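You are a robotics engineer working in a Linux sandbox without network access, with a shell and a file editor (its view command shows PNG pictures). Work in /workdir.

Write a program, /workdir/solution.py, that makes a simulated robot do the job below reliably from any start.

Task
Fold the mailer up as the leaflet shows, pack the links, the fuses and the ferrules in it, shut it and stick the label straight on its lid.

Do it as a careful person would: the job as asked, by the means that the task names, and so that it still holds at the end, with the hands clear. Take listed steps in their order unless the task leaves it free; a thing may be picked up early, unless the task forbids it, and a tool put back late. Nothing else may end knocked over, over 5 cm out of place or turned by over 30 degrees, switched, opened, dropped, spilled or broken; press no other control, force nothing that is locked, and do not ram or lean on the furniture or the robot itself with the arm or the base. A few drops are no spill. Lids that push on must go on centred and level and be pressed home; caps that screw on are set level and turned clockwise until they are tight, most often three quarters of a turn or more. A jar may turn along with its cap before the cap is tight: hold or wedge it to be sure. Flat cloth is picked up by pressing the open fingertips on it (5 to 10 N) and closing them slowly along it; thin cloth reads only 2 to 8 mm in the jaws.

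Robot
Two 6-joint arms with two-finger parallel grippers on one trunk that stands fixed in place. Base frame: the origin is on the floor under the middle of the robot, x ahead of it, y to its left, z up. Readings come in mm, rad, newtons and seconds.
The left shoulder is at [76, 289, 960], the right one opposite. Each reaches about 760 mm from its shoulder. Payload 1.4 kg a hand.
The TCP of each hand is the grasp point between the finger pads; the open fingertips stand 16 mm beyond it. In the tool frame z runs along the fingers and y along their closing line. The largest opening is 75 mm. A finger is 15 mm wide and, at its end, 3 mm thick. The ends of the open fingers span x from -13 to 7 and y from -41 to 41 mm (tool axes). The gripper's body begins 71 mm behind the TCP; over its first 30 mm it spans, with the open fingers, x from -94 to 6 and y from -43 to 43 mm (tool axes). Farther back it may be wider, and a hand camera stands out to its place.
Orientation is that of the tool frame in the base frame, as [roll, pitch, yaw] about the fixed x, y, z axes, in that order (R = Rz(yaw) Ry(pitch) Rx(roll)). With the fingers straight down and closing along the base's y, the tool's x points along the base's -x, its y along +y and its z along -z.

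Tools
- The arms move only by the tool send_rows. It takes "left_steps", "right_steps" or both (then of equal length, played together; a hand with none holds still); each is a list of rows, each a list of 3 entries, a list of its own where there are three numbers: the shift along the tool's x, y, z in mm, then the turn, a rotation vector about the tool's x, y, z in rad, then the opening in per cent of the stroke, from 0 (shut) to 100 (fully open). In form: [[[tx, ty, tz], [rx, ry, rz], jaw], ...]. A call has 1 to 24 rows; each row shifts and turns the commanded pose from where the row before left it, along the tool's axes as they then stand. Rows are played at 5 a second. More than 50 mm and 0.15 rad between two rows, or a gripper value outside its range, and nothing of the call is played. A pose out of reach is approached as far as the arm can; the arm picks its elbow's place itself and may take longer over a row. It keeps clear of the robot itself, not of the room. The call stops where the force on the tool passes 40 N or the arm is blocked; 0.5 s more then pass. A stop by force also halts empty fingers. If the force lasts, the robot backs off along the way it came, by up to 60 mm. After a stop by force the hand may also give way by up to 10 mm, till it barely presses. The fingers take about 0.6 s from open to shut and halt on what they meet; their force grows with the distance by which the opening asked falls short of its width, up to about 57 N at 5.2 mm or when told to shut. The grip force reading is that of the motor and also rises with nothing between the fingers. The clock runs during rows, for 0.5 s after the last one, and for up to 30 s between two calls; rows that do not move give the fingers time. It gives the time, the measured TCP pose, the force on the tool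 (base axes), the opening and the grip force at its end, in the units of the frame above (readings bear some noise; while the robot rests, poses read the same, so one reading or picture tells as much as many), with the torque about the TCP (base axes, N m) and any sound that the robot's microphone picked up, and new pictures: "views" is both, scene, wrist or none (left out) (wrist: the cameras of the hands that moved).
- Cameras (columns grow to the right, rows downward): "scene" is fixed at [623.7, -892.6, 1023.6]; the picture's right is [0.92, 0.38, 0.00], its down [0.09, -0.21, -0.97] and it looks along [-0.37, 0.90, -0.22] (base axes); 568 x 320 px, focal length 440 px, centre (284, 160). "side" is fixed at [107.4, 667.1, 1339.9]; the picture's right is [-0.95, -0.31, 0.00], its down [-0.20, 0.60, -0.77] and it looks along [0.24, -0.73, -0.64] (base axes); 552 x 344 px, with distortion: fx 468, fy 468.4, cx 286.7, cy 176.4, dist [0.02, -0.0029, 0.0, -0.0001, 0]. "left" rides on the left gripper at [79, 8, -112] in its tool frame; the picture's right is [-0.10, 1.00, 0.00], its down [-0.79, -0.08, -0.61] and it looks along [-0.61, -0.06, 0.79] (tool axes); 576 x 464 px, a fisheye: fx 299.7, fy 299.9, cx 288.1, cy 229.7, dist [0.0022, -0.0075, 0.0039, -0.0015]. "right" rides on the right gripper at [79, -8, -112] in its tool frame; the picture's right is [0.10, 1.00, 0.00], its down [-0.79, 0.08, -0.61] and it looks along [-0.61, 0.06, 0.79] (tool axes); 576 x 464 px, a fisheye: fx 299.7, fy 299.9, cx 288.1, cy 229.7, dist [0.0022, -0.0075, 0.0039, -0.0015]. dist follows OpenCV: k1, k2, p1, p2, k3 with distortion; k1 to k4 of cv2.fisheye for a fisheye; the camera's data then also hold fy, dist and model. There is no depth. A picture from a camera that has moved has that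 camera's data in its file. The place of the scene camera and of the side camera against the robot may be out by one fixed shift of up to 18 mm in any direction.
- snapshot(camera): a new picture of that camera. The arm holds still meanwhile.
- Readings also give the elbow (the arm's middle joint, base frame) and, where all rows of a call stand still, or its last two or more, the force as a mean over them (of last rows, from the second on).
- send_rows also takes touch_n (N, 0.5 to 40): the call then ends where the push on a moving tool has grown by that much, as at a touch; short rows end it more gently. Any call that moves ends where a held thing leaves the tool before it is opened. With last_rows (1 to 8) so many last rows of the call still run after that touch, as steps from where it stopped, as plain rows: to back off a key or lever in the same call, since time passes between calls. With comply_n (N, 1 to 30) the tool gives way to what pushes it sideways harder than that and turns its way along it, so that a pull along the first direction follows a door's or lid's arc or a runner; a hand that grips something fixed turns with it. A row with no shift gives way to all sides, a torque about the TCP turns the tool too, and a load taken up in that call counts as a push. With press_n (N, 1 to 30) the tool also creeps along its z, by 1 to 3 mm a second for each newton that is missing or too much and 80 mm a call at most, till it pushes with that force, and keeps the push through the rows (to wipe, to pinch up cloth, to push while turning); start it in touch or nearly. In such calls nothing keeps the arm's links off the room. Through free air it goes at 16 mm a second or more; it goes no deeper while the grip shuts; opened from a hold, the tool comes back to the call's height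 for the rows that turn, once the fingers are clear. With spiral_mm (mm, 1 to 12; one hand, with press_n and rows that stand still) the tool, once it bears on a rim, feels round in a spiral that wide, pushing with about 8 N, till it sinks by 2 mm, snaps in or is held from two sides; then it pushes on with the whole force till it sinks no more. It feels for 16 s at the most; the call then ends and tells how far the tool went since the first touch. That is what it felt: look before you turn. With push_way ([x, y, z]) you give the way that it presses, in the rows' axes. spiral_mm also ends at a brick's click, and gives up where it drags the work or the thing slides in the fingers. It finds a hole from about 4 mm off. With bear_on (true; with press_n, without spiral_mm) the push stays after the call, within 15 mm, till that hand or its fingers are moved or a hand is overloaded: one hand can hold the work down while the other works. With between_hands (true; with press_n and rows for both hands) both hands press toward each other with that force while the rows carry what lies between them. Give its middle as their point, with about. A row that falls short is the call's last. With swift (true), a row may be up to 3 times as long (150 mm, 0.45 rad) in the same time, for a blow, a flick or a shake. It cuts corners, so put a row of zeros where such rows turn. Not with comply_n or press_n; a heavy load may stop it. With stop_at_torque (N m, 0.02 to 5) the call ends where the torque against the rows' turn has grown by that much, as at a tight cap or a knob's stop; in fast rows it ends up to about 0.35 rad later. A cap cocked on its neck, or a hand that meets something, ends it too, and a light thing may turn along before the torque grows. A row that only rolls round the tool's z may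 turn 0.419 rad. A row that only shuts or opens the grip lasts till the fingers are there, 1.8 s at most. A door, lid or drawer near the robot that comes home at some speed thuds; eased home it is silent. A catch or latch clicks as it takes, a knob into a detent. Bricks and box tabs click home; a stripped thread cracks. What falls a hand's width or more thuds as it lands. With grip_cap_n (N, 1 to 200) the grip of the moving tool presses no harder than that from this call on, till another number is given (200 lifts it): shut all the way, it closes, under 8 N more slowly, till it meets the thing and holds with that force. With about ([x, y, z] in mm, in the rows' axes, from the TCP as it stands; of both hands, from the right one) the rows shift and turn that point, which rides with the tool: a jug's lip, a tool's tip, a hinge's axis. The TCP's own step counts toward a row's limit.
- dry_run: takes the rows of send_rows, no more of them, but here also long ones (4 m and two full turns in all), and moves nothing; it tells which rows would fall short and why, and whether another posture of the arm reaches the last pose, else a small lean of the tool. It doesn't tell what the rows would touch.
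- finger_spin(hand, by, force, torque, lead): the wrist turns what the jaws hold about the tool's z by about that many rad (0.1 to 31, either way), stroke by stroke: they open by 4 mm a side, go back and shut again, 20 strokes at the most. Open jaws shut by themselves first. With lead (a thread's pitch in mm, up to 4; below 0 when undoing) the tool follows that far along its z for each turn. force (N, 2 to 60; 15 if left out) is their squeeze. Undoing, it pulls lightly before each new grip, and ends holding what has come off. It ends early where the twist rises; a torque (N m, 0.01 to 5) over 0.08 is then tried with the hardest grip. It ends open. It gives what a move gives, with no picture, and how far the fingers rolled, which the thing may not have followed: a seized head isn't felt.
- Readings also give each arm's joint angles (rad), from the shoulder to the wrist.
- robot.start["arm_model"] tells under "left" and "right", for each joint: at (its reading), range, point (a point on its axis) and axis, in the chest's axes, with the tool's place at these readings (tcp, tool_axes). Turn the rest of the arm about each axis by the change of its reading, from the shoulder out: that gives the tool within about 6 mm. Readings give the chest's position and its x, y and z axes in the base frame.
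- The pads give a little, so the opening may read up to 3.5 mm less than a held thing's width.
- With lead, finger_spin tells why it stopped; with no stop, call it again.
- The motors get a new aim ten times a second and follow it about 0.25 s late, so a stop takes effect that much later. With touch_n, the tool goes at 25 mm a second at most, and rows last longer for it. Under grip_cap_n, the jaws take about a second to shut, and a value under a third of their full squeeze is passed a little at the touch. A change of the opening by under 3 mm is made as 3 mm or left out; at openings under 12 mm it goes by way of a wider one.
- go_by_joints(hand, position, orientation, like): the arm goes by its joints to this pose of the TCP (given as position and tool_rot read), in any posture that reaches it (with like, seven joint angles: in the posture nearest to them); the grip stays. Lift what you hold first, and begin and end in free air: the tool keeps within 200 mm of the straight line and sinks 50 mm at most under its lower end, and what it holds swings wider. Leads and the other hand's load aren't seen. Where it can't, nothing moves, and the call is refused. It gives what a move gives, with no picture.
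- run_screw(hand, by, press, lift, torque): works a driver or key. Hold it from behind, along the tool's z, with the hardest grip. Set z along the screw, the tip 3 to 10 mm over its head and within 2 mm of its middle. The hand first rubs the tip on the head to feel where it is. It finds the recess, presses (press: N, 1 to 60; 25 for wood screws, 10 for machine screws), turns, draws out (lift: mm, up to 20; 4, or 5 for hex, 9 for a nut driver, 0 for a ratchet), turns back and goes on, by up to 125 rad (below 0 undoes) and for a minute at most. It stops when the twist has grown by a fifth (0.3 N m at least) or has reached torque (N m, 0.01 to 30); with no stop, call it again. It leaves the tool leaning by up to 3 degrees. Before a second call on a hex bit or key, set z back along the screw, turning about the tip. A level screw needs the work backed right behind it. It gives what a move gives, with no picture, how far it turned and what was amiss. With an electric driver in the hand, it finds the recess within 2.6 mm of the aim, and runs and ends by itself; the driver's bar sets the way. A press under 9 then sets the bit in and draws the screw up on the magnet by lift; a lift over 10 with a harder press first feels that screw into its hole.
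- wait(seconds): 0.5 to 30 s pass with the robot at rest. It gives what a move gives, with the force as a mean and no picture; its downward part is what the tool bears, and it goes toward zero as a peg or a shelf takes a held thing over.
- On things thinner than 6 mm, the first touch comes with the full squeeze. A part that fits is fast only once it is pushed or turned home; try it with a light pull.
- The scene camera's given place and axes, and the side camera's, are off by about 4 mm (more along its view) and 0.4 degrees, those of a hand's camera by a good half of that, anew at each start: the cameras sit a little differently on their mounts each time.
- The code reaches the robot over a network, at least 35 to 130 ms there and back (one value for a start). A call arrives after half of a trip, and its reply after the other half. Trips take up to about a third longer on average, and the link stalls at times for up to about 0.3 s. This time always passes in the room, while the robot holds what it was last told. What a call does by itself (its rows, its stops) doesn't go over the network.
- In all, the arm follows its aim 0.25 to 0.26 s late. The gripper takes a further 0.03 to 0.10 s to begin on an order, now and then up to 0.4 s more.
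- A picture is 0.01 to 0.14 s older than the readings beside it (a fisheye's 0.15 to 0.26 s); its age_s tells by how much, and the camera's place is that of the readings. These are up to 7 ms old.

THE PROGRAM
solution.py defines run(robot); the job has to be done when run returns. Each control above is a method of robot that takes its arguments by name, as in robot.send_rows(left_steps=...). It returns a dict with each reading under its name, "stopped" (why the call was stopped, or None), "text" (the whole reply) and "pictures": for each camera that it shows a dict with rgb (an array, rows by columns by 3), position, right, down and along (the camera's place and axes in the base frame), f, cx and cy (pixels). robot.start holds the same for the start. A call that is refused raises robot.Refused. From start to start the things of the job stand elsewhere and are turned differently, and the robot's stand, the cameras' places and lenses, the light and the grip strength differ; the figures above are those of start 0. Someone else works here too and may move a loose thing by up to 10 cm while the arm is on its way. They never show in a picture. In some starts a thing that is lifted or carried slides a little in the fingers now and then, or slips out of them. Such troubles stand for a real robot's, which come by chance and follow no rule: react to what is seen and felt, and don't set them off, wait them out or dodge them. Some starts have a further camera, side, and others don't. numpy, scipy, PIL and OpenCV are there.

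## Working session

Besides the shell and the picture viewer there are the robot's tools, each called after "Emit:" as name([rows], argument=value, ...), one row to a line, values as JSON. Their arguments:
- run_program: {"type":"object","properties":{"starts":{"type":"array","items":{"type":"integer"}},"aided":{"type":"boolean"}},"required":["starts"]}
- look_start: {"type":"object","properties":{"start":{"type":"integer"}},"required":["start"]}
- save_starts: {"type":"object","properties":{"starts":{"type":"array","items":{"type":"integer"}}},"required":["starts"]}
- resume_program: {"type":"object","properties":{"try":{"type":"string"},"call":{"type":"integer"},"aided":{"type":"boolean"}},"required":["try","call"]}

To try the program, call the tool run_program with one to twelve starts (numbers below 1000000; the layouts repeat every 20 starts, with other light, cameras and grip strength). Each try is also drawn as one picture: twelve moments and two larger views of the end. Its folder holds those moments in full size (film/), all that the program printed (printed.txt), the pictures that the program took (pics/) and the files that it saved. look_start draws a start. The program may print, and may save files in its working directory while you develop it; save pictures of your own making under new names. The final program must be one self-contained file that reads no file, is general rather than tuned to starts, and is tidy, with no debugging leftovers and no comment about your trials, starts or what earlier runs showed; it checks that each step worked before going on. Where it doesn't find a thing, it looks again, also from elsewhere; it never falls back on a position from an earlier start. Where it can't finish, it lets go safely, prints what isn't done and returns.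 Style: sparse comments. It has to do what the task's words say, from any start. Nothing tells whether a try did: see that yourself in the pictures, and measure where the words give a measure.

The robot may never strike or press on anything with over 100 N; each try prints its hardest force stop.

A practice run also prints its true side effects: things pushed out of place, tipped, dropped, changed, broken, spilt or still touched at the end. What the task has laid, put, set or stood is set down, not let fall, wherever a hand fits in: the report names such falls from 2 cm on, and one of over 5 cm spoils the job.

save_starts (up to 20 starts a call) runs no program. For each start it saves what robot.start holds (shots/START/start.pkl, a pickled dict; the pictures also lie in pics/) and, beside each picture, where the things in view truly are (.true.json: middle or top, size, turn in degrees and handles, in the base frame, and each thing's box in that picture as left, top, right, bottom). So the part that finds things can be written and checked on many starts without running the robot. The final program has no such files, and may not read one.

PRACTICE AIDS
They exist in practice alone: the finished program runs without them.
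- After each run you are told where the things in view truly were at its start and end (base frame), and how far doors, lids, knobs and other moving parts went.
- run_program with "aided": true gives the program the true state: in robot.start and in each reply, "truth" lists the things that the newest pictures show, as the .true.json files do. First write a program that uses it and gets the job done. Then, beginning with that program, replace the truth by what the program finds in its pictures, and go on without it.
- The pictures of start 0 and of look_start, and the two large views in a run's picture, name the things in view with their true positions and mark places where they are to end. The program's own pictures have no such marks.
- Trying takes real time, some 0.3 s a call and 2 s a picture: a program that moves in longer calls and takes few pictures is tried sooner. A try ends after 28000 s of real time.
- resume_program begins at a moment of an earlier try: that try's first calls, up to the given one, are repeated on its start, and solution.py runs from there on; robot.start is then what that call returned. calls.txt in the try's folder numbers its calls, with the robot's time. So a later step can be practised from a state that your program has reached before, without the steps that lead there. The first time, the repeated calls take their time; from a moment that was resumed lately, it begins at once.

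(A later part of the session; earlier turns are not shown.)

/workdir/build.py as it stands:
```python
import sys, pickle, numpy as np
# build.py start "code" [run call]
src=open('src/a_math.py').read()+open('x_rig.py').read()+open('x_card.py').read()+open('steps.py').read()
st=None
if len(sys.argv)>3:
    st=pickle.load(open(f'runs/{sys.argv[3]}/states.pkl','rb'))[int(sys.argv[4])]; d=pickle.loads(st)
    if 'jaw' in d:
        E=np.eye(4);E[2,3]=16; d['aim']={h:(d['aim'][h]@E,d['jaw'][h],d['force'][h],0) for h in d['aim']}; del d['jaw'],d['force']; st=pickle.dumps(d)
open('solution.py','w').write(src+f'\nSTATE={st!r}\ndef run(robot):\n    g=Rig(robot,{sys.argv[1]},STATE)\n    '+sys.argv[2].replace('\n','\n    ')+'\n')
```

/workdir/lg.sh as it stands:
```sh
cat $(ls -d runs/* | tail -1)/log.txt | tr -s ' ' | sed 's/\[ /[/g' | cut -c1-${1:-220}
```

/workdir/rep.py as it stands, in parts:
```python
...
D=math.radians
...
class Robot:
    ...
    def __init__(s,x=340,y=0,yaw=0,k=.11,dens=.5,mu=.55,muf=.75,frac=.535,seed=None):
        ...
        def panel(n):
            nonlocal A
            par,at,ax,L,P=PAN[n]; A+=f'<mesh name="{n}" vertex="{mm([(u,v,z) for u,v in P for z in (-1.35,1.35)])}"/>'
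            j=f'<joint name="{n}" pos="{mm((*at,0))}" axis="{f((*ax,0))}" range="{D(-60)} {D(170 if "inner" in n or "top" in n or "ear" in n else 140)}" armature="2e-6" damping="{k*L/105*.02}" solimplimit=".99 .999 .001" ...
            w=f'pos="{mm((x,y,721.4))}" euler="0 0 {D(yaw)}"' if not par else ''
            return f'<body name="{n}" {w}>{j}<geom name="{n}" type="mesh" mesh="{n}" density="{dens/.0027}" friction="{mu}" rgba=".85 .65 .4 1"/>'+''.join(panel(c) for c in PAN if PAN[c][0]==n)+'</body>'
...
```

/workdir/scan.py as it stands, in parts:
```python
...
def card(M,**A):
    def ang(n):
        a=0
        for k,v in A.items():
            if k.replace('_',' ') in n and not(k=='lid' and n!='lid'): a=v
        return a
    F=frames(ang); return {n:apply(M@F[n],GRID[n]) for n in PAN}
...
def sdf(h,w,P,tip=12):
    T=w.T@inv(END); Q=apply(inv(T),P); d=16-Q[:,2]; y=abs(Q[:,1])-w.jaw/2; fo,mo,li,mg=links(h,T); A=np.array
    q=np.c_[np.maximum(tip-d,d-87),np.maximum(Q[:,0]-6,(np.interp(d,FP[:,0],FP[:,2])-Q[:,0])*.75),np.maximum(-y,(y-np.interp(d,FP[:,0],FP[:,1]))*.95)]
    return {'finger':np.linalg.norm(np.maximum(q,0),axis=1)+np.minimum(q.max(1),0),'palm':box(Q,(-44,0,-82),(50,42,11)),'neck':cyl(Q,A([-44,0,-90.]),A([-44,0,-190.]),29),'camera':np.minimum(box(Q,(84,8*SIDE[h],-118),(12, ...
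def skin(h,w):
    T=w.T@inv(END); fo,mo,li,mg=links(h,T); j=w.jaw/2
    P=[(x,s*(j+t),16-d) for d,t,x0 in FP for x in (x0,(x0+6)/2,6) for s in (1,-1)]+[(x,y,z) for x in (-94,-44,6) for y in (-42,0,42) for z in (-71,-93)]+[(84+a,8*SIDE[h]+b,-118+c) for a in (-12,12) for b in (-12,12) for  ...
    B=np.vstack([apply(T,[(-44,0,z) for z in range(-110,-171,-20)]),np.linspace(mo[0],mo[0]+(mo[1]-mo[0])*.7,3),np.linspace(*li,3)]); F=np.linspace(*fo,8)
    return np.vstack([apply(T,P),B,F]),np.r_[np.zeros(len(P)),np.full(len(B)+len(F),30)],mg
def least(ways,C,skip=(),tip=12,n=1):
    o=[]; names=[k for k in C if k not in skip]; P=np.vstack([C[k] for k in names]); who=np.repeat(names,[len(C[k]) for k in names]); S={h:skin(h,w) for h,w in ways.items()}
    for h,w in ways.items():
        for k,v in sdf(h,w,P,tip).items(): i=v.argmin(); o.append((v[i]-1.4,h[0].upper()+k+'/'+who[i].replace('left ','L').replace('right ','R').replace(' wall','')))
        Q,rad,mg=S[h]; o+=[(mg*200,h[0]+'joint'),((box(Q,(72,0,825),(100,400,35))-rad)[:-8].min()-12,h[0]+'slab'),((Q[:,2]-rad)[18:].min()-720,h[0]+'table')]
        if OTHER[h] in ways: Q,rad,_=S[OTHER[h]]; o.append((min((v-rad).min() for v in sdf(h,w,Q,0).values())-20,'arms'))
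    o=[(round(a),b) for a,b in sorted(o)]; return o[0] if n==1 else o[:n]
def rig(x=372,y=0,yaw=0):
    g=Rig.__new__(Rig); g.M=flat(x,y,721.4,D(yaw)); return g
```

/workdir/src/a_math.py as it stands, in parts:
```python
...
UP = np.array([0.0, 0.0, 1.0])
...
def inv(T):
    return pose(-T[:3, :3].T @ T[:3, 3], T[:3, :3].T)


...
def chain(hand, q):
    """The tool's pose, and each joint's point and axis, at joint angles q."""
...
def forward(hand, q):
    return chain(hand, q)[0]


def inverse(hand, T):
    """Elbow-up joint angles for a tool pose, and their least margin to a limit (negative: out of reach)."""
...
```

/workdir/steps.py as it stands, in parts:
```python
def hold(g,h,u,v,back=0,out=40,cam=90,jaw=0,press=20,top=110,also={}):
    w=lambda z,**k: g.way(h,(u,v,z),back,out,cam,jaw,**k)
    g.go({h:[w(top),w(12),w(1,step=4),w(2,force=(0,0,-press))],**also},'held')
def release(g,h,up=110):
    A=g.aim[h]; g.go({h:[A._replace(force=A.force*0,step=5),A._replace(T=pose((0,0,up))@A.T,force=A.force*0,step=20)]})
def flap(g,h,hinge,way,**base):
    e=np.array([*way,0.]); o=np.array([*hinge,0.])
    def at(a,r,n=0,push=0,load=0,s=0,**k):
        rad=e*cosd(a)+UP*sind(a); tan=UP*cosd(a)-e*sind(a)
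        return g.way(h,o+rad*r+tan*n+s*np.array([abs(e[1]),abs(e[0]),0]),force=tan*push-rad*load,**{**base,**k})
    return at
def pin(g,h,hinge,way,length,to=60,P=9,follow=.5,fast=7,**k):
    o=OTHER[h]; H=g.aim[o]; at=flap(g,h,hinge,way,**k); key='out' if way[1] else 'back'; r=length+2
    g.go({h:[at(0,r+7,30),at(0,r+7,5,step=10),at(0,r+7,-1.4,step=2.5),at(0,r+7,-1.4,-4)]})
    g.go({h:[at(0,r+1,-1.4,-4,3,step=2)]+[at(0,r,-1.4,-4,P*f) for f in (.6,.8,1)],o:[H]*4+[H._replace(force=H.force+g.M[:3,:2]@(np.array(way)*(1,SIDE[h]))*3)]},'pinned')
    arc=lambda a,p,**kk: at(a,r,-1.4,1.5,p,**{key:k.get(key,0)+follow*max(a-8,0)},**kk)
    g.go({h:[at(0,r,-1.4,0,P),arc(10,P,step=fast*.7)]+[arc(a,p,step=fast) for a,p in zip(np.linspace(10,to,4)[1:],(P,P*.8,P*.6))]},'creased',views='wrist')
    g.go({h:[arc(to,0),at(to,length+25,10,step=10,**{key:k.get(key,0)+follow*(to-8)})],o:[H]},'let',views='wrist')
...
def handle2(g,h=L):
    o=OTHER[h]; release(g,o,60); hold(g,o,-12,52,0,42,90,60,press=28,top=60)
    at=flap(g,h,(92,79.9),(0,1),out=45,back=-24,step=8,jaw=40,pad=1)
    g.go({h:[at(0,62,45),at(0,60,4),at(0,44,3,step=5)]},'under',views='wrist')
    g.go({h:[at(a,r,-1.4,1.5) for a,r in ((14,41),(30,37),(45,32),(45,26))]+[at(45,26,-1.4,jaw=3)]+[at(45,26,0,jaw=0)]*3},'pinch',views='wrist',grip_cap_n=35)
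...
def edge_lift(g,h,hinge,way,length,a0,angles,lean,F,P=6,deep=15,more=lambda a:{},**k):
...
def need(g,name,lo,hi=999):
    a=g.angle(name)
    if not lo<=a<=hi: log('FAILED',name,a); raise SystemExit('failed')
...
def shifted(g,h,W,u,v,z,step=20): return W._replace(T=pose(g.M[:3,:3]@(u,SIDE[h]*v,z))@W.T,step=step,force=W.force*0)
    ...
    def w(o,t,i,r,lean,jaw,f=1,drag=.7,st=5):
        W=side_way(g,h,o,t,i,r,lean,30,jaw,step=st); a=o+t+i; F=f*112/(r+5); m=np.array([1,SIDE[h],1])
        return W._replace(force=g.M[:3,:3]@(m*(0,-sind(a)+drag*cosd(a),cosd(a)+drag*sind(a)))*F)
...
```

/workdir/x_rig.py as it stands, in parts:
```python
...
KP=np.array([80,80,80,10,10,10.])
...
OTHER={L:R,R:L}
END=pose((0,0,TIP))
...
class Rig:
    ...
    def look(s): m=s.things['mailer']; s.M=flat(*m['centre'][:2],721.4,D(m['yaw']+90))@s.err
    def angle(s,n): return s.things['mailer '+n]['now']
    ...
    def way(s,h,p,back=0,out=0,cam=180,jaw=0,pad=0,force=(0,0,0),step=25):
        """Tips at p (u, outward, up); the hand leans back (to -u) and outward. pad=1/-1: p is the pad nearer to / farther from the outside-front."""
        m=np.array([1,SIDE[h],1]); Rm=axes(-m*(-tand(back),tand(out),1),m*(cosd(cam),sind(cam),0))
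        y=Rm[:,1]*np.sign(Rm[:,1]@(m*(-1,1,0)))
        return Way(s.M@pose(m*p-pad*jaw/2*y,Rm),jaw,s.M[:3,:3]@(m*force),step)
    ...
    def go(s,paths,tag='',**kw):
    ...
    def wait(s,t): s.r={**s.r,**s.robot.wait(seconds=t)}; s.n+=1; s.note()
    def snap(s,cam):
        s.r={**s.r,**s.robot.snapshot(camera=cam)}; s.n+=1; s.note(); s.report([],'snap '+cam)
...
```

```bash
cd /workdir && cat >> steps.py <<'E'
def lid_at(g,h):
    at=flap(g,h,(51.5,0),(1,0),step=15)
    return lambda a,r,out,f=0,v=48,**k: at(a,r,-4,f,s=v,out=out,back=np.interp(a,(35,80),(30,0)),**k)
def lid_up(g,h=L):
    arc=lid_at(g,h)
    g.go({h:[arc(28,130,55,v=185),arc(12,175,62,v=150),arc(7,192,64,v=80),arc(7,192,64)]},'behind')
    g.go({h:[arc(a,r,64,1) for a,r in ((20,190),(35,186),(50,182),(65,178),(80,170),(97,150))]},'97',views='wrist'); g.wait(6)
    g.go({h:[arc(a,r,64) for a,r in ((80,150),(65,165),(48,180),(36,190))]+[arc(36,190,64,v=160)]},'rest',views='wrist')
def front_pin(g,h=L):
    o=OTHER[h]; k=dict(back=1,cam=90)
    g.go({h:[g.way(h,(-120,150,130),**k),g.way(h,(-131,0,100),**k)],o:[g.way(o,(5,100,130),0,40,110)]}); hold(g,o,5,5,0,40,110,press=22,top=90)
    pin(g,h,(-51.5,0),(-1,0),71,to=45,P=11,follow=.35,**k)
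def back_over(g,h=L,F=11):
    o=OTHER[h]; arc=lid_at(g,h); a0=g.angle('back wall')
    release(g,o,60); g.go({h:[g.way(h,(-90,170,140),10,30,120),g.way(h,(60,200,150),20,55,180)]}); hold(g,o,0,176,0,45,90,70,top=70)
    g.go({h:[arc(a0-14,190,64,v=165),arc(a0-14,190,64)]},'behind')
    g.go({h:[arc(a,r,out,f) for a,r,out,f in ((a0,182,64,0),(65,170,64,.5),(80,150,60,1),(100,130,50,1.5),(120,110,45,1.8))]},'120',views='wrist')
    g.go({h:[arc(a,r,45,f,step=8) for a,r,f in ((130,80,2.5),(138,57,3.4),(148,57,F*.6),(154,57,F))]},'over',views='wrist')
    g.wait(8); g.snap(h)
    g.go({h:[arc(a,r,out) for a,r,out in ((140,60,45),(120,62,50),(100,62,55),(78,62,60))]+[arc(74,62,60,v=160)]},'off',views='both')
def front_over(g,h=L,F=11):
    a0=g.angle('front wall'); g.go({h:[g.way(h,(60,210,150),0,40,150),g.way(h,(-120,170,140),2,0,90),g.way(h,(-131,-32,100),2,0,90)]})
    edge_lift(g,h,(-51.5,-32),(-1,0),71,a0,[a for a in (20,35,50,70,90) if a>a0+8],lambda a:np.interp(a,(10,50),(2,12)),2.5,cam=90,more=lambda a:dict(out=np.interp(a,(15,50),(0,22))))
    at=flap(g,h,(-51.5,-25),(-1,0),cam=90,step=10,back=8,out=25)
    g.go({h:[at(a,57,-4,f) for a,f in ((100,2.7),(118,2.8),(140,3.4),(152,F*.6),(158,F))]},'over',views='wrist')
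    g.wait(8); g.snap(h)
    g.go({h:[at(a,57,-4) for a in (140,120,100,80,70)]+[shifted(g,h,at(68,57,-4),0,0,70)]},'off',views='wrist')
E
time python3 d.py "
r,g=begin(x=324,y=10); r.views=((150,25),)
g.quiet=0
handle(g); g.look(); handle2(g); back_wall(g); g.look(); keep('b28',r,g); r.frames=[]; log('----')
lid_up(g); release(g,R,40); g.look(); drag(g,372,10,0); g.look(); front_pin(g); g.look(); keep('fp',r,g); back_over(g); g.look(); keep('bo',r,g); front_over(g); keep('fo',r,g)
" | sed -n '/----/,$p' | cut -c1-200
```

```text
----
15 behind l e[-2 -2 -1] F[-7 1 4] [0 0] 0 back=24 Lback_ear=21 
16 97 l e[ 6 -1 7] F[8 2 0] [0 0] 0 back=90 Lback_ear=21 lid=10 [ tuck_flap/Lf0- lid/Lf0+ tuck_flap/Lf0+ Llid_wing/Lf0+ lid/Lf0- lid/Rf4-]
18 rest l e[1 3 0] F[-7 -2 2] [0 0] 0 back=42 Lback_ear=21 [ lid/Lf0+ lid/Rf4- Llid_wing/Lf0+ Llid_wing/Lf1+ lid/Lf0- tuck_flap/Lf0-]
19 r e[1 2 2] F[ 0 0 -3] [0 0] 0 back=42 Lback_ear=21 
20 l e[-2 -1 0] F[ 5 -1 -1] r e[ 0 -1 0] F[-6 -1 1] [0 0] 0 back=42 Lback_ear=21 
21 down l e[-1 -1 0] F[1 0 9] r e[ 0 -1 0] F[1 0 9] [0 0] 0 back=42 Lback_ear=21 [Linner/Lf0+ Rinner/Rf0-]
22 drag l e[-11  4  0] F[-6 0 10] r e[-11 -4  0] F[-6 -1 10] [25 0] 0 back=41 Lback_ear=21 [Linner/Lf0+ Rinner/Rf0-]
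23 drag l e[-13  5  0] F[-7 1 10] r e[-13 -5  0] F[-7 -1 10] [14 0] 0 back=41 Lback_ear=21 [Linner/Lf0+ Rinner/Rf0-]
24 drag l e[-12  5  0] F[-7 1 10] r e[-12 -5  0] F[-7 -1 10] [6 0] 0 back=41 Lback_ear=21 [Linner/Lf0+ Rinner/Rf0-]
25 l e[1 1 1] F[ 5 0 -1] r e[1 0 2] F[ 5 0 -1] [0 0] 0 back=41 Lback_ear=21 [Linner/Lf0+ Rinner/Rf0-]
26 l e[-1 0 -1] F[-3 5 0] r e[0 0 1] F[ 0 0 -3] [0 0] 0 back=41 Lback_ear=21 
27 held r e[-2 1 2] F[ 0 0 24] [0 0] 0 back=41 Lback_ear=21 [] ARMS8
28 l e[-1 0 0] F[1 0 7] [0 0] 0 back=41 Lback_ear=21 [ table/Lf0-] ARMS8
29 pinned l e[0 0 0] F[-14  5  6] r e[-2 1 2] F[ 3 0 24] [0 0] 0 back=41 Lback_ear=21 [table/Lf0- front/Lf0+]
30 creased l e[-3 0 -5] F[-3 -5 -1] [0 0] 0 back=41 front=41 Lback_ear=21 [table/Lf0- front/Lf0+]
31 let l e[2 0 2] F[ 1 0 -3] r e[-2 0 2] F[ 0 0 24] [0 0] 0 back=41 front=16 Lback_ear=21 [ front/Lf0+]
32 r e[0 2 3] F[ 0 0 -2] [0 0] 0 back=41 front=16 Lback_ear=21 []
33 l e[ 0 1 -1] F[-5 -2 1] [0 0] 0 back=41 front=16 Lback_ear=21 
34 held r e[ 0 -2 3] F[ 0 -2 22] [0 0] 0 back=41 front=16 Lback_ear=21 [Rinner/Rf0- Rinner/Rf0+]
35 behind l e[-1 -3 2] F[1 0 2] [-1 -3] 0 back=41 front=16 Lback_ear=21 [Rinner/Rf0+ Rinner/Rf0-]
36 120 l e[-1 -5 9] F[7 0 2] [-4 -2] 1 2 back=115 front=16 Lback_ear=20 Louter=-5 Lwall_top=2 lid=10 [Rinner/Rf0+ Rinner/Rf0- tuck_flap/Lf0- lid/Lf0- lid/Lf1- Llid_wing/Lf0+ Llid_wing/Lf1+ lid/Lf0+ Ll
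37 over l e[-2 -3 15] F[ 5 4 19] [-6 -2] 2 back=140 front=15 Lback_ear=-4 Rback_ear=-6 [lid/Lf0+ Rinner/Rf0+ Rinner/Rf0- back/Lf0+]
39 snap left [-8 -2] 2 back=140 front=15 Lback_ear=-4 Rback_ear=-6 
40 off l e[1 2 0] F[-6 -3 2] [-11 -2] 3 back=76 front=15 Lback_ear=16 [back/Lf0+ Rinner/Rf0+ Rinner/Rf0- back/Lf0- lid/Lf0- lid/Lf1- Llid_wing/Lpalm]
42 l e[-1 0 -1] F[-2 6 0] [-2 0] 4 back=76 front=15 Lback_ear=16 [Rinner/Rf0+ Rinner/Rf0-][Rinner/Rf0+ Rinner/Rf0-]
43 l e[0 0 0] F[1 0 3] [-3 0] 4 back=76 front=15 Lback_ear=16 [Rinner/Rf0+ Rinner/Rf0-] SLAB7
44 up l e[16 -3 6] F[-4 4 2] [ 7 -2] 2 back=76 front=16 Lback_ear=16 [Rinner/Rf0+ Rinner/Rf0- front/Lf0+] SLAB7
45 over l e[ 1 24 -22] F[-3 2 3] [ 6 -2] 2 back=76 front=16 Lback_ear=16 [Rinner/Rf0+ Rinner/Rf0- ]
47 snap left [ 3 -1] 3 back=76 front=16 Lback_ear=16 
48 off l e[ 1 -1 3] F[ 1 0 -2] [ 1 -1] 3 back=76 front=15 Lback_ear=16 [ Rinner/Rf0+ Rinner/Rf0-]

real	0m36.781s
user	0m36.876s
sys	0m0.044s
```

```bash
cd /workdir && python3 - <<'E'
s=open('steps.py').read()
s=s.replace("hold(g,o,-12,52,0,42,90,60,press=28,top=60)","hold(g,o,-15,52,8,42,90,56,press=28,top=60)")
s=s.replace("(80,170),(97,150))]},'97'","(80,170),(94,150))]},'94'")
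s=s.replace("""    g.go({h:[g.way(h,(-120,150,130),**k),g.way(h,(-131,0,100),**k)],o:[g.way(o,(5,100,130),0,40,110)]}); hold(g,o,5,5,0,40,110,press=22,top=90)
    pin(g,h,(-51.5,0),(-1,0),71,to=45,P=11,follow=.35,**k)""","""    g.go({h:[g.way(h,(-100,190,110),**k),g.way(h,(-131,100,50),**k)],o:[g.way(o,(15,100,110),0,38,110)]}); hold(g,o,18,8,0,38,110,press=22,top=70)
    pin(g,h,(-51.5,4),(-1,0),71,to=70,P=11,follow=.35,**k)""")
s=s.replace("""for a,r,out in ((140,60,45),(120,62,50),(100,62,55),(78,62,60))]+[arc(74,62,60,v=160)]""","""for a,r,out in ((138,62,45),(120,100,50),(100,125,60),(74,125,60))]+[arc(70,125,60,v=160)]""")
s=s.replace("lambda a:np.interp(a,(10,50),(2,12)),2.5,cam=90,more=lambda a:dict(out=np.interp(a,(15,50),(0,22))))\n    at=flap(g,h,(-51.5,-25),(-1,0),cam=90,step=10,back=8,out=25)\n    g.go({h:[at(a,57,-4,f) for a,f in ((100,2.7),(118,2.8),(140,3.4),(152","lambda a:np.interp(a,(10,50),(4,14)),2.5,P=4,cam=90,more=lambda a:dict(out=np.interp(a,(15,50),(0,22))))\n    at=flap(g,h,(-51.5,-25),(-1,0),cam=90,step=10,back=8,out=25)\n    g.go({h:[at(a,57,-4,f) for a,f in ((100,2.7),(118,2.8),(140,3.4),(152")
open('steps.py','w').write(s)
s=open('rep.py').read()
s=s.replace('D(170 if "inner" in n or "top" in n or "ear" in n else 140)','D(170)')
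open('rep.py','w').write(s)
E
cat > f.sh <<'E'
sed -n '/----/,$p' | sed -E 's/(R|L)(inner|outer)\/(R|L)f0[+-] ?//g; s/\[ *\]//g; s/ +/ /g; s/(tuck_flap|lid|Llid_wing)\/Lf0[+-] ?//g' | cut -c1-${1:-170}
E
time python3 d.py "
r,g=begin(x=324,y=10); r.views=((150,25),)
handle(g); g.look(); handle2(g); back_wall(g); g.look(); keep('b28',r,g); r.frames=[]; log('----'); g.quiet=1
lid_up(g); release(g,R,40); g.look(); drag(g,372,10,0); g.look(); front_pin(g); g.look(); keep('fp',r,g); back_over(g); g.look(); keep('bo',r,g); front_over(g); keep('fo',r,g)
" | bash f.sh
```

```text
----
15 behind l e[-1 -2 0] F[-1 0 2] [0 0] -1 back=23 Lback_ear=21 [ front/Rf0+]
16 94 l e[1 0 4] F[ 7 2 -1] [-1 0] -1 2 back=88 Lback_ear=21 lid=9 [ front/Rf0+ Llid_wing/Lf1+]
18 rest l e[1 3 0] F[-7 -3 2] [-1 0] -1 back=40 Lback_ear=21 [ front/Rf0+ Llid_wing/Lf1+ lid/Lf1- Llid_wing/Lf1- ]
19 r e[1 1 1] F[ 0 0 -4] [-1 0] -1 back=40 Lback_ear=21 [ front/Rf0+]
21 down l e[-1 -1 0] F[1 0 9] r e[ 0 -1 0] F[1 0 9] [0 0] -1 back=40 Lback_ear=21 
22 drag l e[-11 4 0] F[-6 1 10] r e[-13 -4 0] F[-7 -1 10] [25 1] -1 back=40 Lback_ear=21 
23 drag l e[-13 6 0] F[-7 1 11] r e[-12 -4 0] F[-7 -1 10] [14 0] 0 back=40 Lback_ear=21 
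24 drag l e[-14 6 0] F[-7 1 11] r e[-12 -4 0] F[-7 -1 10] [5 0] 0 back=40 Lback_ear=21 
25 l e[1 2 1] F[ 5 0 -1] r e[1 1 2] F[ 5 0 -1] [0 0] 0 back=40 Lback_ear=21 
27 held r e[-2 1 2] F[ 0 0 24] [0 0] 0 back=40 Lback_ear=21 
28 l e[-1 0 0] F[0 0 7] [0 0] 0 back=40 Lback_ear=21 [ table/Lf0-]
29 pinned l e[1 0 0] F[-14 4 6] r e[-2 1 2] F[ 3 0 24] [0 0] 0 back=40 Lback_ear=21 [table/Lf0- front/Lf0+]
30 creased l e[-14 0 -10] F[-4 -6 2] [1 0] 0 back=40 front=56 Lback_ear=21 [table/Lf0- front/Lf0+]
31 let l e[3 1 2] F[ 0 0 -3] r e[-2 1 2] F[ 0 0 24] [1 0] 0 back=40 front=26 Lback_ear=21 [ front/Lf0+]
32 r e[0 2 3] F[ 0 0 -2] [0 0] 0 back=40 front=26 Lback_ear=21 
34 held r e[ 0 -2 3] F[ 1 -2 22] [0 0] 0 back=40 front=25 Lback_ear=21 
35 behind l e[-1 -3 2] F[-1 0 2] [-1 -2] 0 back=40 front=25 Lback_ear=21 
36 120 l e[-1 -5 9] F[7 0 2] [-4 -2] 1 2 back=114 front=25 Lback_ear=20 Louter=-5 Lwall_top=2 lid=10 [lid/Lf1- Llid_wing/Lf1+ ]
37 over l e[-3 -3 14] F[ 5 3 18] [-7 -1] 2 back=140 front=24 Lback_ear=-4 Rback_ear=-6 [back/Lf0+ back/Lf0-]
40 off l e[1 2 0] F[-7 -3 1] [-14 -1] 4 back=76 front=24 Lback_ear=16 [back/Lf0+ Llid_wing/Lf2-]
42 l e[-1 0 -1] F[-2 6 0] [-2 0] 5 back=76 front=25 Lback_ear=16 
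43 l e[0 0 0] F[1 0 3] [-3 0] 6 back=76 front=24 Lback_ear=16 SLAB1
44 up l e[14 -3 6] F[-3 4 2] [12 -3] 1 back=76 front=25 Lback_ear=16 [front/Lf0+] SLAB1
45 over l e[ 1 25 -22] F[-3 2 3] [10 -3] 2 back=76 front=25 Lback_ear=16 
48 off l e[ 1 -1 3] F[ 1 0 -2] [ 5 -2] 3 back=76 front=25 Lback_ear=16 

real	0m41.025s
user	0m40.567s
sys	0m0.131s
```

```bash
cd /workdir && python3 - <<'E'
s=open('steps.py').read()
s=s.replace("""    release(g,o,60); g.go({h:[g.way(h,(-90,170,140),10,30,120),g.way(h,(60,200,150),20,55,180)]}); hold(g,o,0,176,0,45,90,70,top=70)
""","""    g.go({h:[g.way(h,(-70,170,140),10,30,120),g.way(h,(60,200,150),20,55,180)]})
""")
s=s.replace("""a0=g.angle('front wall'); g.go({h:[g.way(h,(60,210,150),0,40,150),g.way(h,(-120,170,140),2,0,90),g.way(h,(-131,-32,100),2,0,90)]})
    edge_lift(g,h,(-51.5,-32),(-1,0),71,a0,[a for a in (20,35,50,70,90) if a>a0+8],lambda a:np.interp(a,(10,50),(4,14))""","""o=OTHER[h]; a0=g.angle('front wall'); release(g,o,60); hold(g,o,-3,158,0,45,90,70,30,top=60)
    edge_lift(g,h,(-51.5,-45),(-1,0),71,a0,[a for a in (20,35,50,70,90) if a>a0+8],lambda a:np.interp(a,(20,55),(2,14))""")
s=s.replace("for a,r,out in ((138,62,45),(120,100,50),(100,125,60),(74,125,60))]+[arc(70,125,60,v=160)]","for a,r,out in ((136,62,45),(118,100,50),(98,135,60),(74,140,60))]+[arc(66,140,60,v=160)]")
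open('steps.py','w').write(s)
E
time python3 d.py "
r,g=begin('fp',mu=.7); r.views=((150,25),); log('----'); g.quiet=1
front_over(g); g.look(); keep('fo',r,g); back_over(g); g.look(); keep('bo',r,g)
" | bash f.sh
```

```text
----
32 r e[0 2 3] F[ 0 0 -2] [0 0] 0 back=40 front=26 Lback_ear=21 
33 held r e[ 0 -7 3] F[-1 -3 35] [ 2 -1] 0 back=40 front=25 Lback_ear=21 
34 l e[-1 0 0] F[1 0 3] [ 2 -1] 0 back=40 front=25 Lback_ear=21 
35 up l e[-1 -3 3] F[-7 4 3] [ 9 -1] -2 back=40 front=82 Lback_ear=21 [front/Lf0+]
36 over l e[ 2 -11 13] F[-11 4 18] [14 0] -3 back=40 front=141 Lback_ear=21 Lfront_ear=-6 Rfront_ear=-6 [front/Lf0+ ]
39 off l e[ 1 -1 3] F[ 1 0 -2] [14 0] -3 back=40 front=78 Lback_ear=21 [front/Lf0+ ]
40 l e[ 0 1 -1] F[-6 -2 1] [0 0] -3 back=40 front=78 Lback_ear=21 
LIMIT left behind [-0.06, 1.59, 0.24, 0.97, 0.47, 0.26] -0.11
LIMIT left behind [-0.03, 1.52, 0.39, 0.85, 0.48, 0.31] -0.04
41 behind l e[-1 -3 0] F[16 -1 -2] [0 0] -3 back=40 front=78 Lback_ear=21 left out of reach [-0. 1.5 0.4 0.8 0.5 0.3]
short

real	0m6.479s
user	0m6.409s
sys	0m0.131s
```

```bash
cd /workdir && cat > t.py <<'E'
from scan import *
for a0 in (40,47):
  g=rig(385,-25,0); C=card(g.M,back_wall=a0,left_back_ear=20,front_wall=90); res=[]
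  at=flap(g,L,(51.5,0),(1,0))
  for r in (180,190):
   for out in (45,55,64):
    for back in (15,30,42):
     for cam in (150,180,210):
      for n in (20,30,40):
        s=min(least({L:at(a0,r,-n,s=v,out=out,back=back,cam=cam)},C,tip=0) for v in (100,75,52))
        res.append((s,r,out,back,cam,n))
  res.sort(reverse=True); print(a0,res[:8])
E
python3 t.py
```

```text
40 [((16, 'Lfinger/tuck flap'), 190, 64, 30, 210, 40), ((16, 'Lfinger/tuck flap'), 190, 64, 30, 150, 40), ((16, 'Lfinger/tuck flap'), 180, 64, 30, 210, 40), ((15, 'Lfinger/tuck flap'), 190, 64, 30, 180, 40), ((15, 'Lfinger/tuck flap'), 180, 64, 30, 180, 40), ((15, 'Lfinger/tuck flap'), 180, 64, 30, 150, 40), ((13, 'Lfinger/tuck flap'), 190, 64, 42, 210, 40), ((13, 'Lfinger/tuck flap'), 190, 64, 42, 150, 40)]
47 [((20, 'Lfinger/tuck flap'), 180, 64, 15, 210, 40), ((19, 'Lfinger/tuck flap'), 180, 64, 15, 180, 40), ((19, 'Lfinger/tuck flap'), 180, 64, 15, 150, 40), ((17, 'Lfinger/tuck flap'), 190, 64, 30, 210, 40), ((16, 'Lfinger/tuck flap'), 190, 64, 30, 180, 40), ((16, 'Lfinger/tuck flap'), 190, 64, 30, 150, 40), ((16, 'Lfinger/tuck flap'), 180, 64, 30, 210, 40), ((16, 'Lfinger/tuck flap'), 180, 64, 30, 180, 40)]
```

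```bash
cd /workdir && python3 - <<'E'
s=open('steps.py').read()
s=s.replace("""    g.go({h:[arc(a0-14,190,64,v=165),arc(a0-14,190,64)]},'behind')""","""    g.go({h:[arc(a0+12,190,58,v=115),arc(a0-13,187,62,v=108),arc(a0-13,186,64)]},'behind')""")
s=s.replace("g.way(h,(60,200,150),20,55,180)]})","g.way(h,(60,190,170),20,50,180)]})")
s=s.replace("+[arc(36,190,64,v=160)]},'rest'","+[arc(33,190,64),arc(33,190,62,v=110),arc(58,190,58,v=120),g.way(h,(60,190,170),20,50,180)]},'rest'")
s=s.replace("""    g.go({h:[at(a,57,-4,f) for a,f in ((100,2.7),(118,2.8),(140,3.4),(152,F*.6),(158,F))]},'over',views='wrist')""","""    g.go({h:[at(a,57,-4,f)._replace(**({'force':-UP*f} if a>141 else {})) for a,f in ((100,2.7),(118,2.8),(138,3.4),(146,F*.6),(154,F))]},'over',views='wrist')""")
s=s.replace("""    g.go({h:[arc(a,r,45,f,step=8) for a,r,f in ((130,80,2.5),(138,57,3.4),(148,57,F*.6),(154,57,F))]},'over',views='wrist')""","""    g.go({h:[arc(a,r,45,f,step=8)._replace(**({'force':-UP*f} if a>141 else {})) for a,r,f in ((130,80,2.5),(138,57,3.4),(146,57,F*.6),(154,57,F))]},'over',views='wrist')""")
s=s.replace("F=11","F=14")
open('steps.py','w').write(s)
E
time python3 d.py "
r,g=begin('b28',mu=.7); r.views=((150,25),); log('----'); g.quiet=1
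lid_up(g); release(g,R,40); g.look(); drag(g,372,10,0); g.look(); front_pin(g); g.look(); keep('fp',r,g)
front_over(g); g.look(); keep('fo',r,g); back_over(g); g.look(); keep('bo',r,g)
" | bash f.sh | grep -v drag
```

```text
----
15 behind l e[-1 -2 0] F[-1 0 2] [0 0] -1 back=23 Lback_ear=21 [ front/Rf0+]
16 94 l e[1 0 4] F[ 7 2 -1] [-1 0] -1 2 back=88 Lback_ear=21 lid=9 [ front/Rf0+ Llid_wing/Lf1+]
19 rest l e[0 1 1] F[5 2 0] [-1 0] -1 back=40 Lback_ear=21 [ front/Rf0+ Llid_wing/Lf1+ Llid_wing/Lf1- lid/Lf1- ][ front/Rf0+]
20 r e[1 1 1] F[ 0 0 -4] [-1 0] -1 back=40 Lback_ear=21 [ front/Rf0+]
22 down l e[-1 -1 0] F[1 0 9] r e[ 0 -1 0] F[1 0 9] [0 0] -1 back=40 Lback_ear=21 
26 l e[0 0 1] F[ 5 0 -1] r e[0 0 1] F[ 5 0 -1] [0 0] -3 back=39 Lback_ear=21 [table/Lf0+ table/Rf0-]
27 l e[-1 0 0] F[-2 4 2] r e[0 0 1] F[ 1 0 -3] [0 0] -3 back=39 Lback_ear=21 SLAB-2
28 held r e[-2 0 2] F[ 0 0 24] [0 0] -3 back=39 Lback_ear=21 SLAB-1
29 l e[-1 0 0] F[0 0 7] [0 0] -3 back=39 Lback_ear=21 [ table/Lf0-] SLAB-7
30 pinned l e[1 0 0] F[-14 5 6] r e[-2 0 2] F[ 3 0 24] [0 0] -3 back=39 Lback_ear=21 [table/Lf0- front/Lf0+] SLAB-7
31 creased l e[-13 0 -9] F[-4 -5 2] [0 0] -3 back=39 front=57 Lback_ear=21 [ front/Lf0+ table/Lf0-] SLAB-4
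32 let l e[2 1 2] F[ 0 0 -3] r e[-2 0 2] F[ 0 0 24] [1 0] -3 back=39 front=26 Lback_ear=21 [ front/Lf0+] SLAB7
33 r e[0 2 2] F[ 0 0 -2] [0 0] -3 back=39 front=26 Lback_ear=21 
34 held r e[ 0 -5 3] F[-1 -3 35] [2 0] -3 back=39 front=25 Lback_ear=21 
35 l e[0 0 0] F[1 0 3] [ 2 -1] -3 back=39 front=25 Lback_ear=21 SLAB-11
36 up l e[-2 -3 2] F[-6 4 3] [13 -1] -6 back=39 front=79 Lback_ear=21 [front/Lf0+] SLAB-11
37 over l e[-33 22 -22] F[-2 -1 11] [18 0] -7 back=39 front=106 Lback_ear=21 [front/Lf0+ front/Lf0- front/Lf2+ front/Lf3+]
40 off l e[ 1 -1 2] F[ 1 0 -2] [23 -1] -8 back=39 front=65 Lback_ear=21 [front/Lf2+ front/Lf0+ front/Lf3+ front/Lf1+]
41 l e[ 0 1 -1] F[-6 -2 0] [0 0] -8 back=39 front=65 Lback_ear=21 
LIMIT left behind [0.09, 1.48, 0.44, 0.78, 0.52, 0.36] -0.02
42 behind l e[-1 -3 0] F[21 -1 -2] [0 0] -8 back=39 front=65 Lback_ear=21 left out of reach [0.1 1.5 0.4 0.8 0.5 0.4]
short

real	0m17.070s
user	0m17.231s
sys	0m0.039s
```

```bash
cd /workdir && python3 - <<'E'
s=open('steps.py').read()
s=s.replace("""    g.go({h:[at(a,57,-4,f)._replace(**({'force':-UP*f} if a>141 else {})) for a,f in ((100,2.7),(118,2.8),(138,3.4),(146,F*.6),(154,F))]},'over',views='wrist')""","""    g.look(); g.go({h:[at(a,57,-4,f) for a,f in ((100,2.7),(118,2.8),(140,3.4))]},'140',views='wrist'); g.look(); need(g,'front wall',125)
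    g.go({h:[at(a,57,-4)._replace(force=g.M[:3,:3]@(.2*f,0,-f)) for a,f in ((146,F*.6),(154,F))]},'over',views='wrist')""")
s=s.replace("""    g.go({h:[arc(a,r,45,f,step=8)._replace(**({'force':-UP*f} if a>141 else {})) for a,r,f in ((130,80,2.5),(138,57,3.4),(146,57,F*.6),(154,57,F))]},'over',views='wrist')""","""    g.look(); g.go({h:[arc(a,r,45,f,step=8) for a,r,f in ((130,80,2.5),(140,57,3.6))]},'140',views='wrist'); g.look(); need(g,'back wall',125)
    g.go({h:[arc(a,57,45,step=8)._replace(force=g.M[:3,:3]@(-.2*f,0,-f)) for a,f in ((146,F*.6),(154,F))]},'over',views='wrist')""")
open('steps.py','w').write(s)
E
python3 d.py "
r,g=begin('b28'); r.views=((150,25),); g.quiet=1
lid_up(g); release(g,R,40); g.look(); drag(g,372,10,0); g.look(); front_pin(g); g.look(); keep('fp',r,g); log('----')
front_over(g); g.look(); keep('fo',r,g); back_over(g); g.look(); keep('bo',r,g)
" | bash f.sh | grep -v drag
python3 build.py 16 "lid_up(g); release(g,R,40); g.look(); drag(g,372,10,0); g.look(); front_pin(g); g.look(); g.snap(L); need(g,'front wall',15)
front_over(g); g.look(); back_over(g); g.look()" 034_start16 17
```

```text
----
33 r e[0 2 3] F[ 0 0 -2] [0 0] 0 back=40 front=26 Lback_ear=21 
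34 held r e[ 1 -7 3] F[-1 -3 35] [ 1 -1] 0 back=40 front=25 Lback_ear=21 
35 l e[0 0 0] F[1 0 3] [ 1 -1] 0 back=40 front=25 Lback_ear=21 
36 up l e[-2 -3 3] F[-7 4 3] [14 -2] -3 back=40 front=77 Lback_ear=21 [front/Lf0+]
37 140 l e[ 1 -14 6] F[-7 2 5] [7 1] -4 back=40 front=133 Lback_ear=21 [front/Lf0+ ]
38 over l e[ -7 -15 11] F[-11 3 20] [0 0] -4 back=40 front=141 Lback_ear=21 Lfront_ear=-7 Rfront_ear=-7 [front/Lf0+ ]
41 off l e[ 1 -1 3] F[ 1 0 -2] [1 1] -5 back=40 front=79 Lback_ear=21 [front/Lf0+ ]
42 l e[ 0 1 -1] F[-6 -2 0] [0 0] -5 back=40 front=79 Lback_ear=21 
LIMIT left behind [0.06, 1.5, 0.42, 0.73, 0.54, 0.42] -0.03
LIMIT left behind [0.08, 1.47, 0.47, 0.67, 0.54, 0.46] -0.01
43 behind l e[-1 -3 0] F[23 -1 -2] [0 0] -5 back=40 front=79 Lback_ear=21 left out of reach [0.1 1.5 0.5 0.7 0.6 0.5]
short
```

Emit:
resume_program(try="034_start16", call=17, aided=true)

```text
start 16: the program crashed; ended at 101 s after 14 calls; force stops 0; side effects: mb box is still touched; picture: runs/044_start16/film.png
truly, at the start (base frame, mm): mailer middle [324.0, 10.0, 721.0], turned -87.0 degrees; links middle [565.0, -179.0, 737.0], turned -4.0 degrees; mailer inside top [328.0, 10.0, 723.0], turned -87.0 degrees; fuses middle [560.0, -257.0, 737.0], turned -4.0 degrees; ferrules middle [554.0, -334.0, 737.0], turned -4.0 degrees; label middle [441.0, 424.0, 795.0], turned -91.0 degrees; mailer left outer wall middle [318.0, 129.0, 721.0], turned to -0.0 degrees (shut 90.0, open 0.0); mailer left wall top middle [316.0, 168.0, 721.0], turned to -0.0 degrees (shut 90.0, open 0.0); mailer left back ear middle [404.0, 117.0, 721.0], turned to 0.0 degrees (shut 90.0, open 0.0); mailer left front ear middle [233.0, 109.0, 721.0], turned to -0.0 degrees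 (shut 90.0, open 0.0); mailer left inner wall middle [314.0, 206.0, 721.0], turned to -0.0 degrees (shut 90.0, open 0.0); mailer back wall middle [411.0, 15.0, 721.0], turned to -0.0 degrees (shut 90.0, open 0.0); mailer front wall middle [237.0, 6.0, 721.0], turned to 0.0 degrees (shut 90.0, open 0.0); mailer left lid wing middle [491.0, 117.0, 721.0], turned to 0.0 degrees (shut 90.0, open 0.0); mailer lid middle [496.0, 19.0, 721.0], turned to -0.0 degrees (shut 90.0, open 0.0); mailer right outer wall middle [330.0, -109.0, 721.0], turned to -0.0 degrees (shut 90.0, open 0.0)
truly, at the end (base frame, mm): mailer middle [367.0, 10.0, 721.0], turned -90.0 degrees; links middle [565.0, -179.0, 737.0], turned -4.0 degrees; mailer inside top [371.0, 10.0, 723.0], turned -90.0 degrees; fuses middle [560.0, -257.0, 737.0], turned -4.0 degrees; ferrules middle [554.0, -334.0, 737.0], turned -4.0 degrees; label middle [441.0, 424.0, 795.0], turned -91.0 degrees; mailer front wall middle [281.0, 10.0, 722.0], turned to 0.0 degrees (shut 90.0, open 0.0); mailer back wall middle [445.0, 10.0, 745.0], turned to 42.0 degrees (shut 90.0, open 0.0); mailer right outer wall middle [367.0, -109.0, 722.0], turned to 0.0 degrees (shut 90.0, open 0.0); mailer right back ear middle [444.0, -93.0, 744.0], turned to 0.0 degrees (shut 90.0, open 0.0); mailer left front ear middle [282.0, 113.0, 722.0], turned to 0.0 degrees (shut 90.0, open 0.0); mailer right front ear middle [282.0, -92.0, 722.0], turned to 0.0 degrees (shut 90.0, open 0.0); mailer left back ear middle [438.0, 110.0, 752.0], turned to 27.8 degrees (shut 90.0, open 0.0); mailer right wall top middle [367.0, -148.0, 722.0], turned to -0.1 degrees (shut 90.0, open 0.0); mailer left outer wall middle [368.0, 129.0, 722.0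], turned to 0.0 degrees (shut 90.0, open 0.0); mailer lid middle [509.0, 9.0, 803.0], turned to 0.3 degrees (shut 90.0, open 0.0)
truly, parts that move: mailer left outer wall turns from 90 (shut) to 0 (open) degrees: -0 at the start, -0 to -0 on the way, 0 at the end; mailer left wall top turns from 90 (shut) to 0 (open) degrees: -0 at the start, -0 to -0 on the way, -0 at the end; mailer left back ear turns from 90 (shut) to 0 (open) degrees: 0 at the start, 0 to 53.3 on the way, 27.8 at the end; mailer left front ear turns from 90 (shut) to 0 (open) degrees: -0 at the start, -0 to -0 on the way, 0 at the end; mailer left inner wall turns from 90 (shut) to 0 (open) degrees: -0 at the start, -0 to -0 on the way, 0 at the end; mailer back wall turns from 90 (shut) to 0 (open) degrees: -0 at the start, -0 to 89.1 on the way, 42 at the end; mailer front wall turns from 90 (shut) to 0 (open) degrees: 0 at the start, 0 to 0 on the way, 0 at the end; mailer left lid wing turns from 90 (shut) to 0 (open) degrees: 0 at the start, 0 to 0 on the way, 0 at the end
short
```

```bash
cd /workdir && ./lg.sh 170
```

```text
18 behind l e[1 0 1] F[-3 0 2] [1 2] 3 back=28 
19 94 l e[5 0 3] F[7 1 -2] [1 2] 3 back=89 lid=9 
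22 rest l e[-2 2 0] F[4 1 0] [1 2] 3 back=45 Lback_ear=28 
23 r e[0 1 1] F[0 2 -1] [1 2] 3 back=44 
24 l e[-2 1 -1] F[-2 0 0] r e[-1 0 0] F[-1 0 0] [0 0] 3 Lback_ear=28 
25 down l e[-2 3 -2] F[0 0 6] r e[-2 -1 0] F[0 0 8] [0 0] 3 Lback_ear=28 
26 drag l e[3 4 -3] F[-1 0 7] r e[-1 -2 0] F[2 1 9] [43 -5] 0 Lback_ear=28 
27 l e[-3 2 -2] F[0 -1 -3] r e[0 -1 0] F[0 -2 -2] [-1 0] 0 Lback_ear=28 
28 l e[1 -1 -3] F[-1 3 1] r e[0 -1 -2] F[1 0 -2] [0 0] 0 
29 held r e[-6 -5 1] F[-1 0 26] [0 0] 0 back=42 Lback_ear=28 
30 l e[-1 2 -1] F[-2 2 6] [0 0] 0 back=42 Lback_ear=28 
31 pinned l e[-2 2 -1] F[-5 2 5] r e[-7 -5 1] F[0 -2 25] [0 0] 0 back=42 Lback_ear=28 left hand out of reach, approached as far as the arm can: row 5 (row 5: the arm woul
```

```bash
cd /workdir && tail -1 runs/044_start16/log.txt | cut -c100-
```

```text
and out of reach, approached as far as the arm can: row 5 (row 5: the arm would meet the other arm; short by 11.0 mm and 0.035 rad)
```

```bash
cd /workdir && cat >> scan.py <<'E'
def cmdway(h,w):
    q,m=inverse(h,w.T@inv(END)); _,PP,AA=chain(h,q)
    return w._replace(T=forward(h,q+np.cross(AA,w.T[:3,3]-PP)@w.force/1000/KP)@END)
def arms(ways):
    W={h:cmdway(h,w) for h,w in ways.items()}; S={h:skin(h,w) for h,w in W.items()}
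    return min((round(float((v-S[OTHER[h]][1]).min())),h[0]+k) for h,w in W.items() for k,v in sdf(h,w,S[OTHER[h]][0],0).items())
E
cat > t.py <<'E'
from scan import *
g=rig(367,10,0); C=card(g.M,back_wall=44,left_back_ear=28)
P=lambda pv,a,cam=90,out=0: flap(g,L,(-51.5,pv),(-1,0),cam=cam,out=out)(a,73,-1.4,-4 if a==0 else 1.5,11 if a<40 else 7,back=1+.35*max(a-8,0))
print('failed one',arms({L:P(4,0),R:g.way(R,(18,8,2),0,38,110,force=(-3,0,-22))}))
res=[]
for pv in (50,25,0,-25,-50):
 for hu in (20,38):
  for hb in (-15,0,10):
   for ho in (20,35,48,58):
    for hc in (60,90,120,150):
     for F in (16,):
      H=g.way(R,(hu,-pv+5,2),hb,ho,hc,force=(0,0,-F)); s=least({R:H},C,skip=('base',))
      if s[0]<6: continue
      res.append((min(arms({L:P(pv,a),R:H}) for a in (0,35,70)),s,pv,hu,hb,ho,hc))
res.sort(reverse=True)
for x in res[:12]: print(x)
E
python3 t.py
```

```text
failed one (-9, 'lmotor')
((62, 'rpalm'), (11, 'Rfinger/back'), -25, 38, -15, 20, 90)
((61, 'lpalm'), (11, 'Rfinger/back'), -50, 38, -15, 20, 90)
((57, 'lpalm'), (9, 'Rpalm/Rlid wing'), -25, 38, -15, 35, 90)
((56, 'lpalm'), (10, 'Rfinger/back'), -50, 38, -15, 35, 90)
((56, 'lmotor'), (11, 'Rfinger/back'), 0, 38, -15, 20, 90)
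((53, 'lmotor'), (9, 'Rpalm/lid'), 0, 38, -15, 35, 90)
((47, 'lpalm'), (25, 'Rfinger/back'), 0, 20, -15, 20, 90)
((45, 'lpalm'), (25, 'Rfinger/back'), -25, 20, -15, 20, 90)
((45, 'lmotor'), (9, 'Rpalm/back'), 25, 38, -15, 35, 90)
((43, 'lpalm'), (20, 'Rfinger/Router'), -50, 20, -15, 20, 90)
((42, 'lmotor'), (25, 'Rfinger/back'), 25, 20, -15, 20, 90)
((42, 'lmotor'), (11, 'Rfinger/back'), 25, 38, -15, 20, 90)
```

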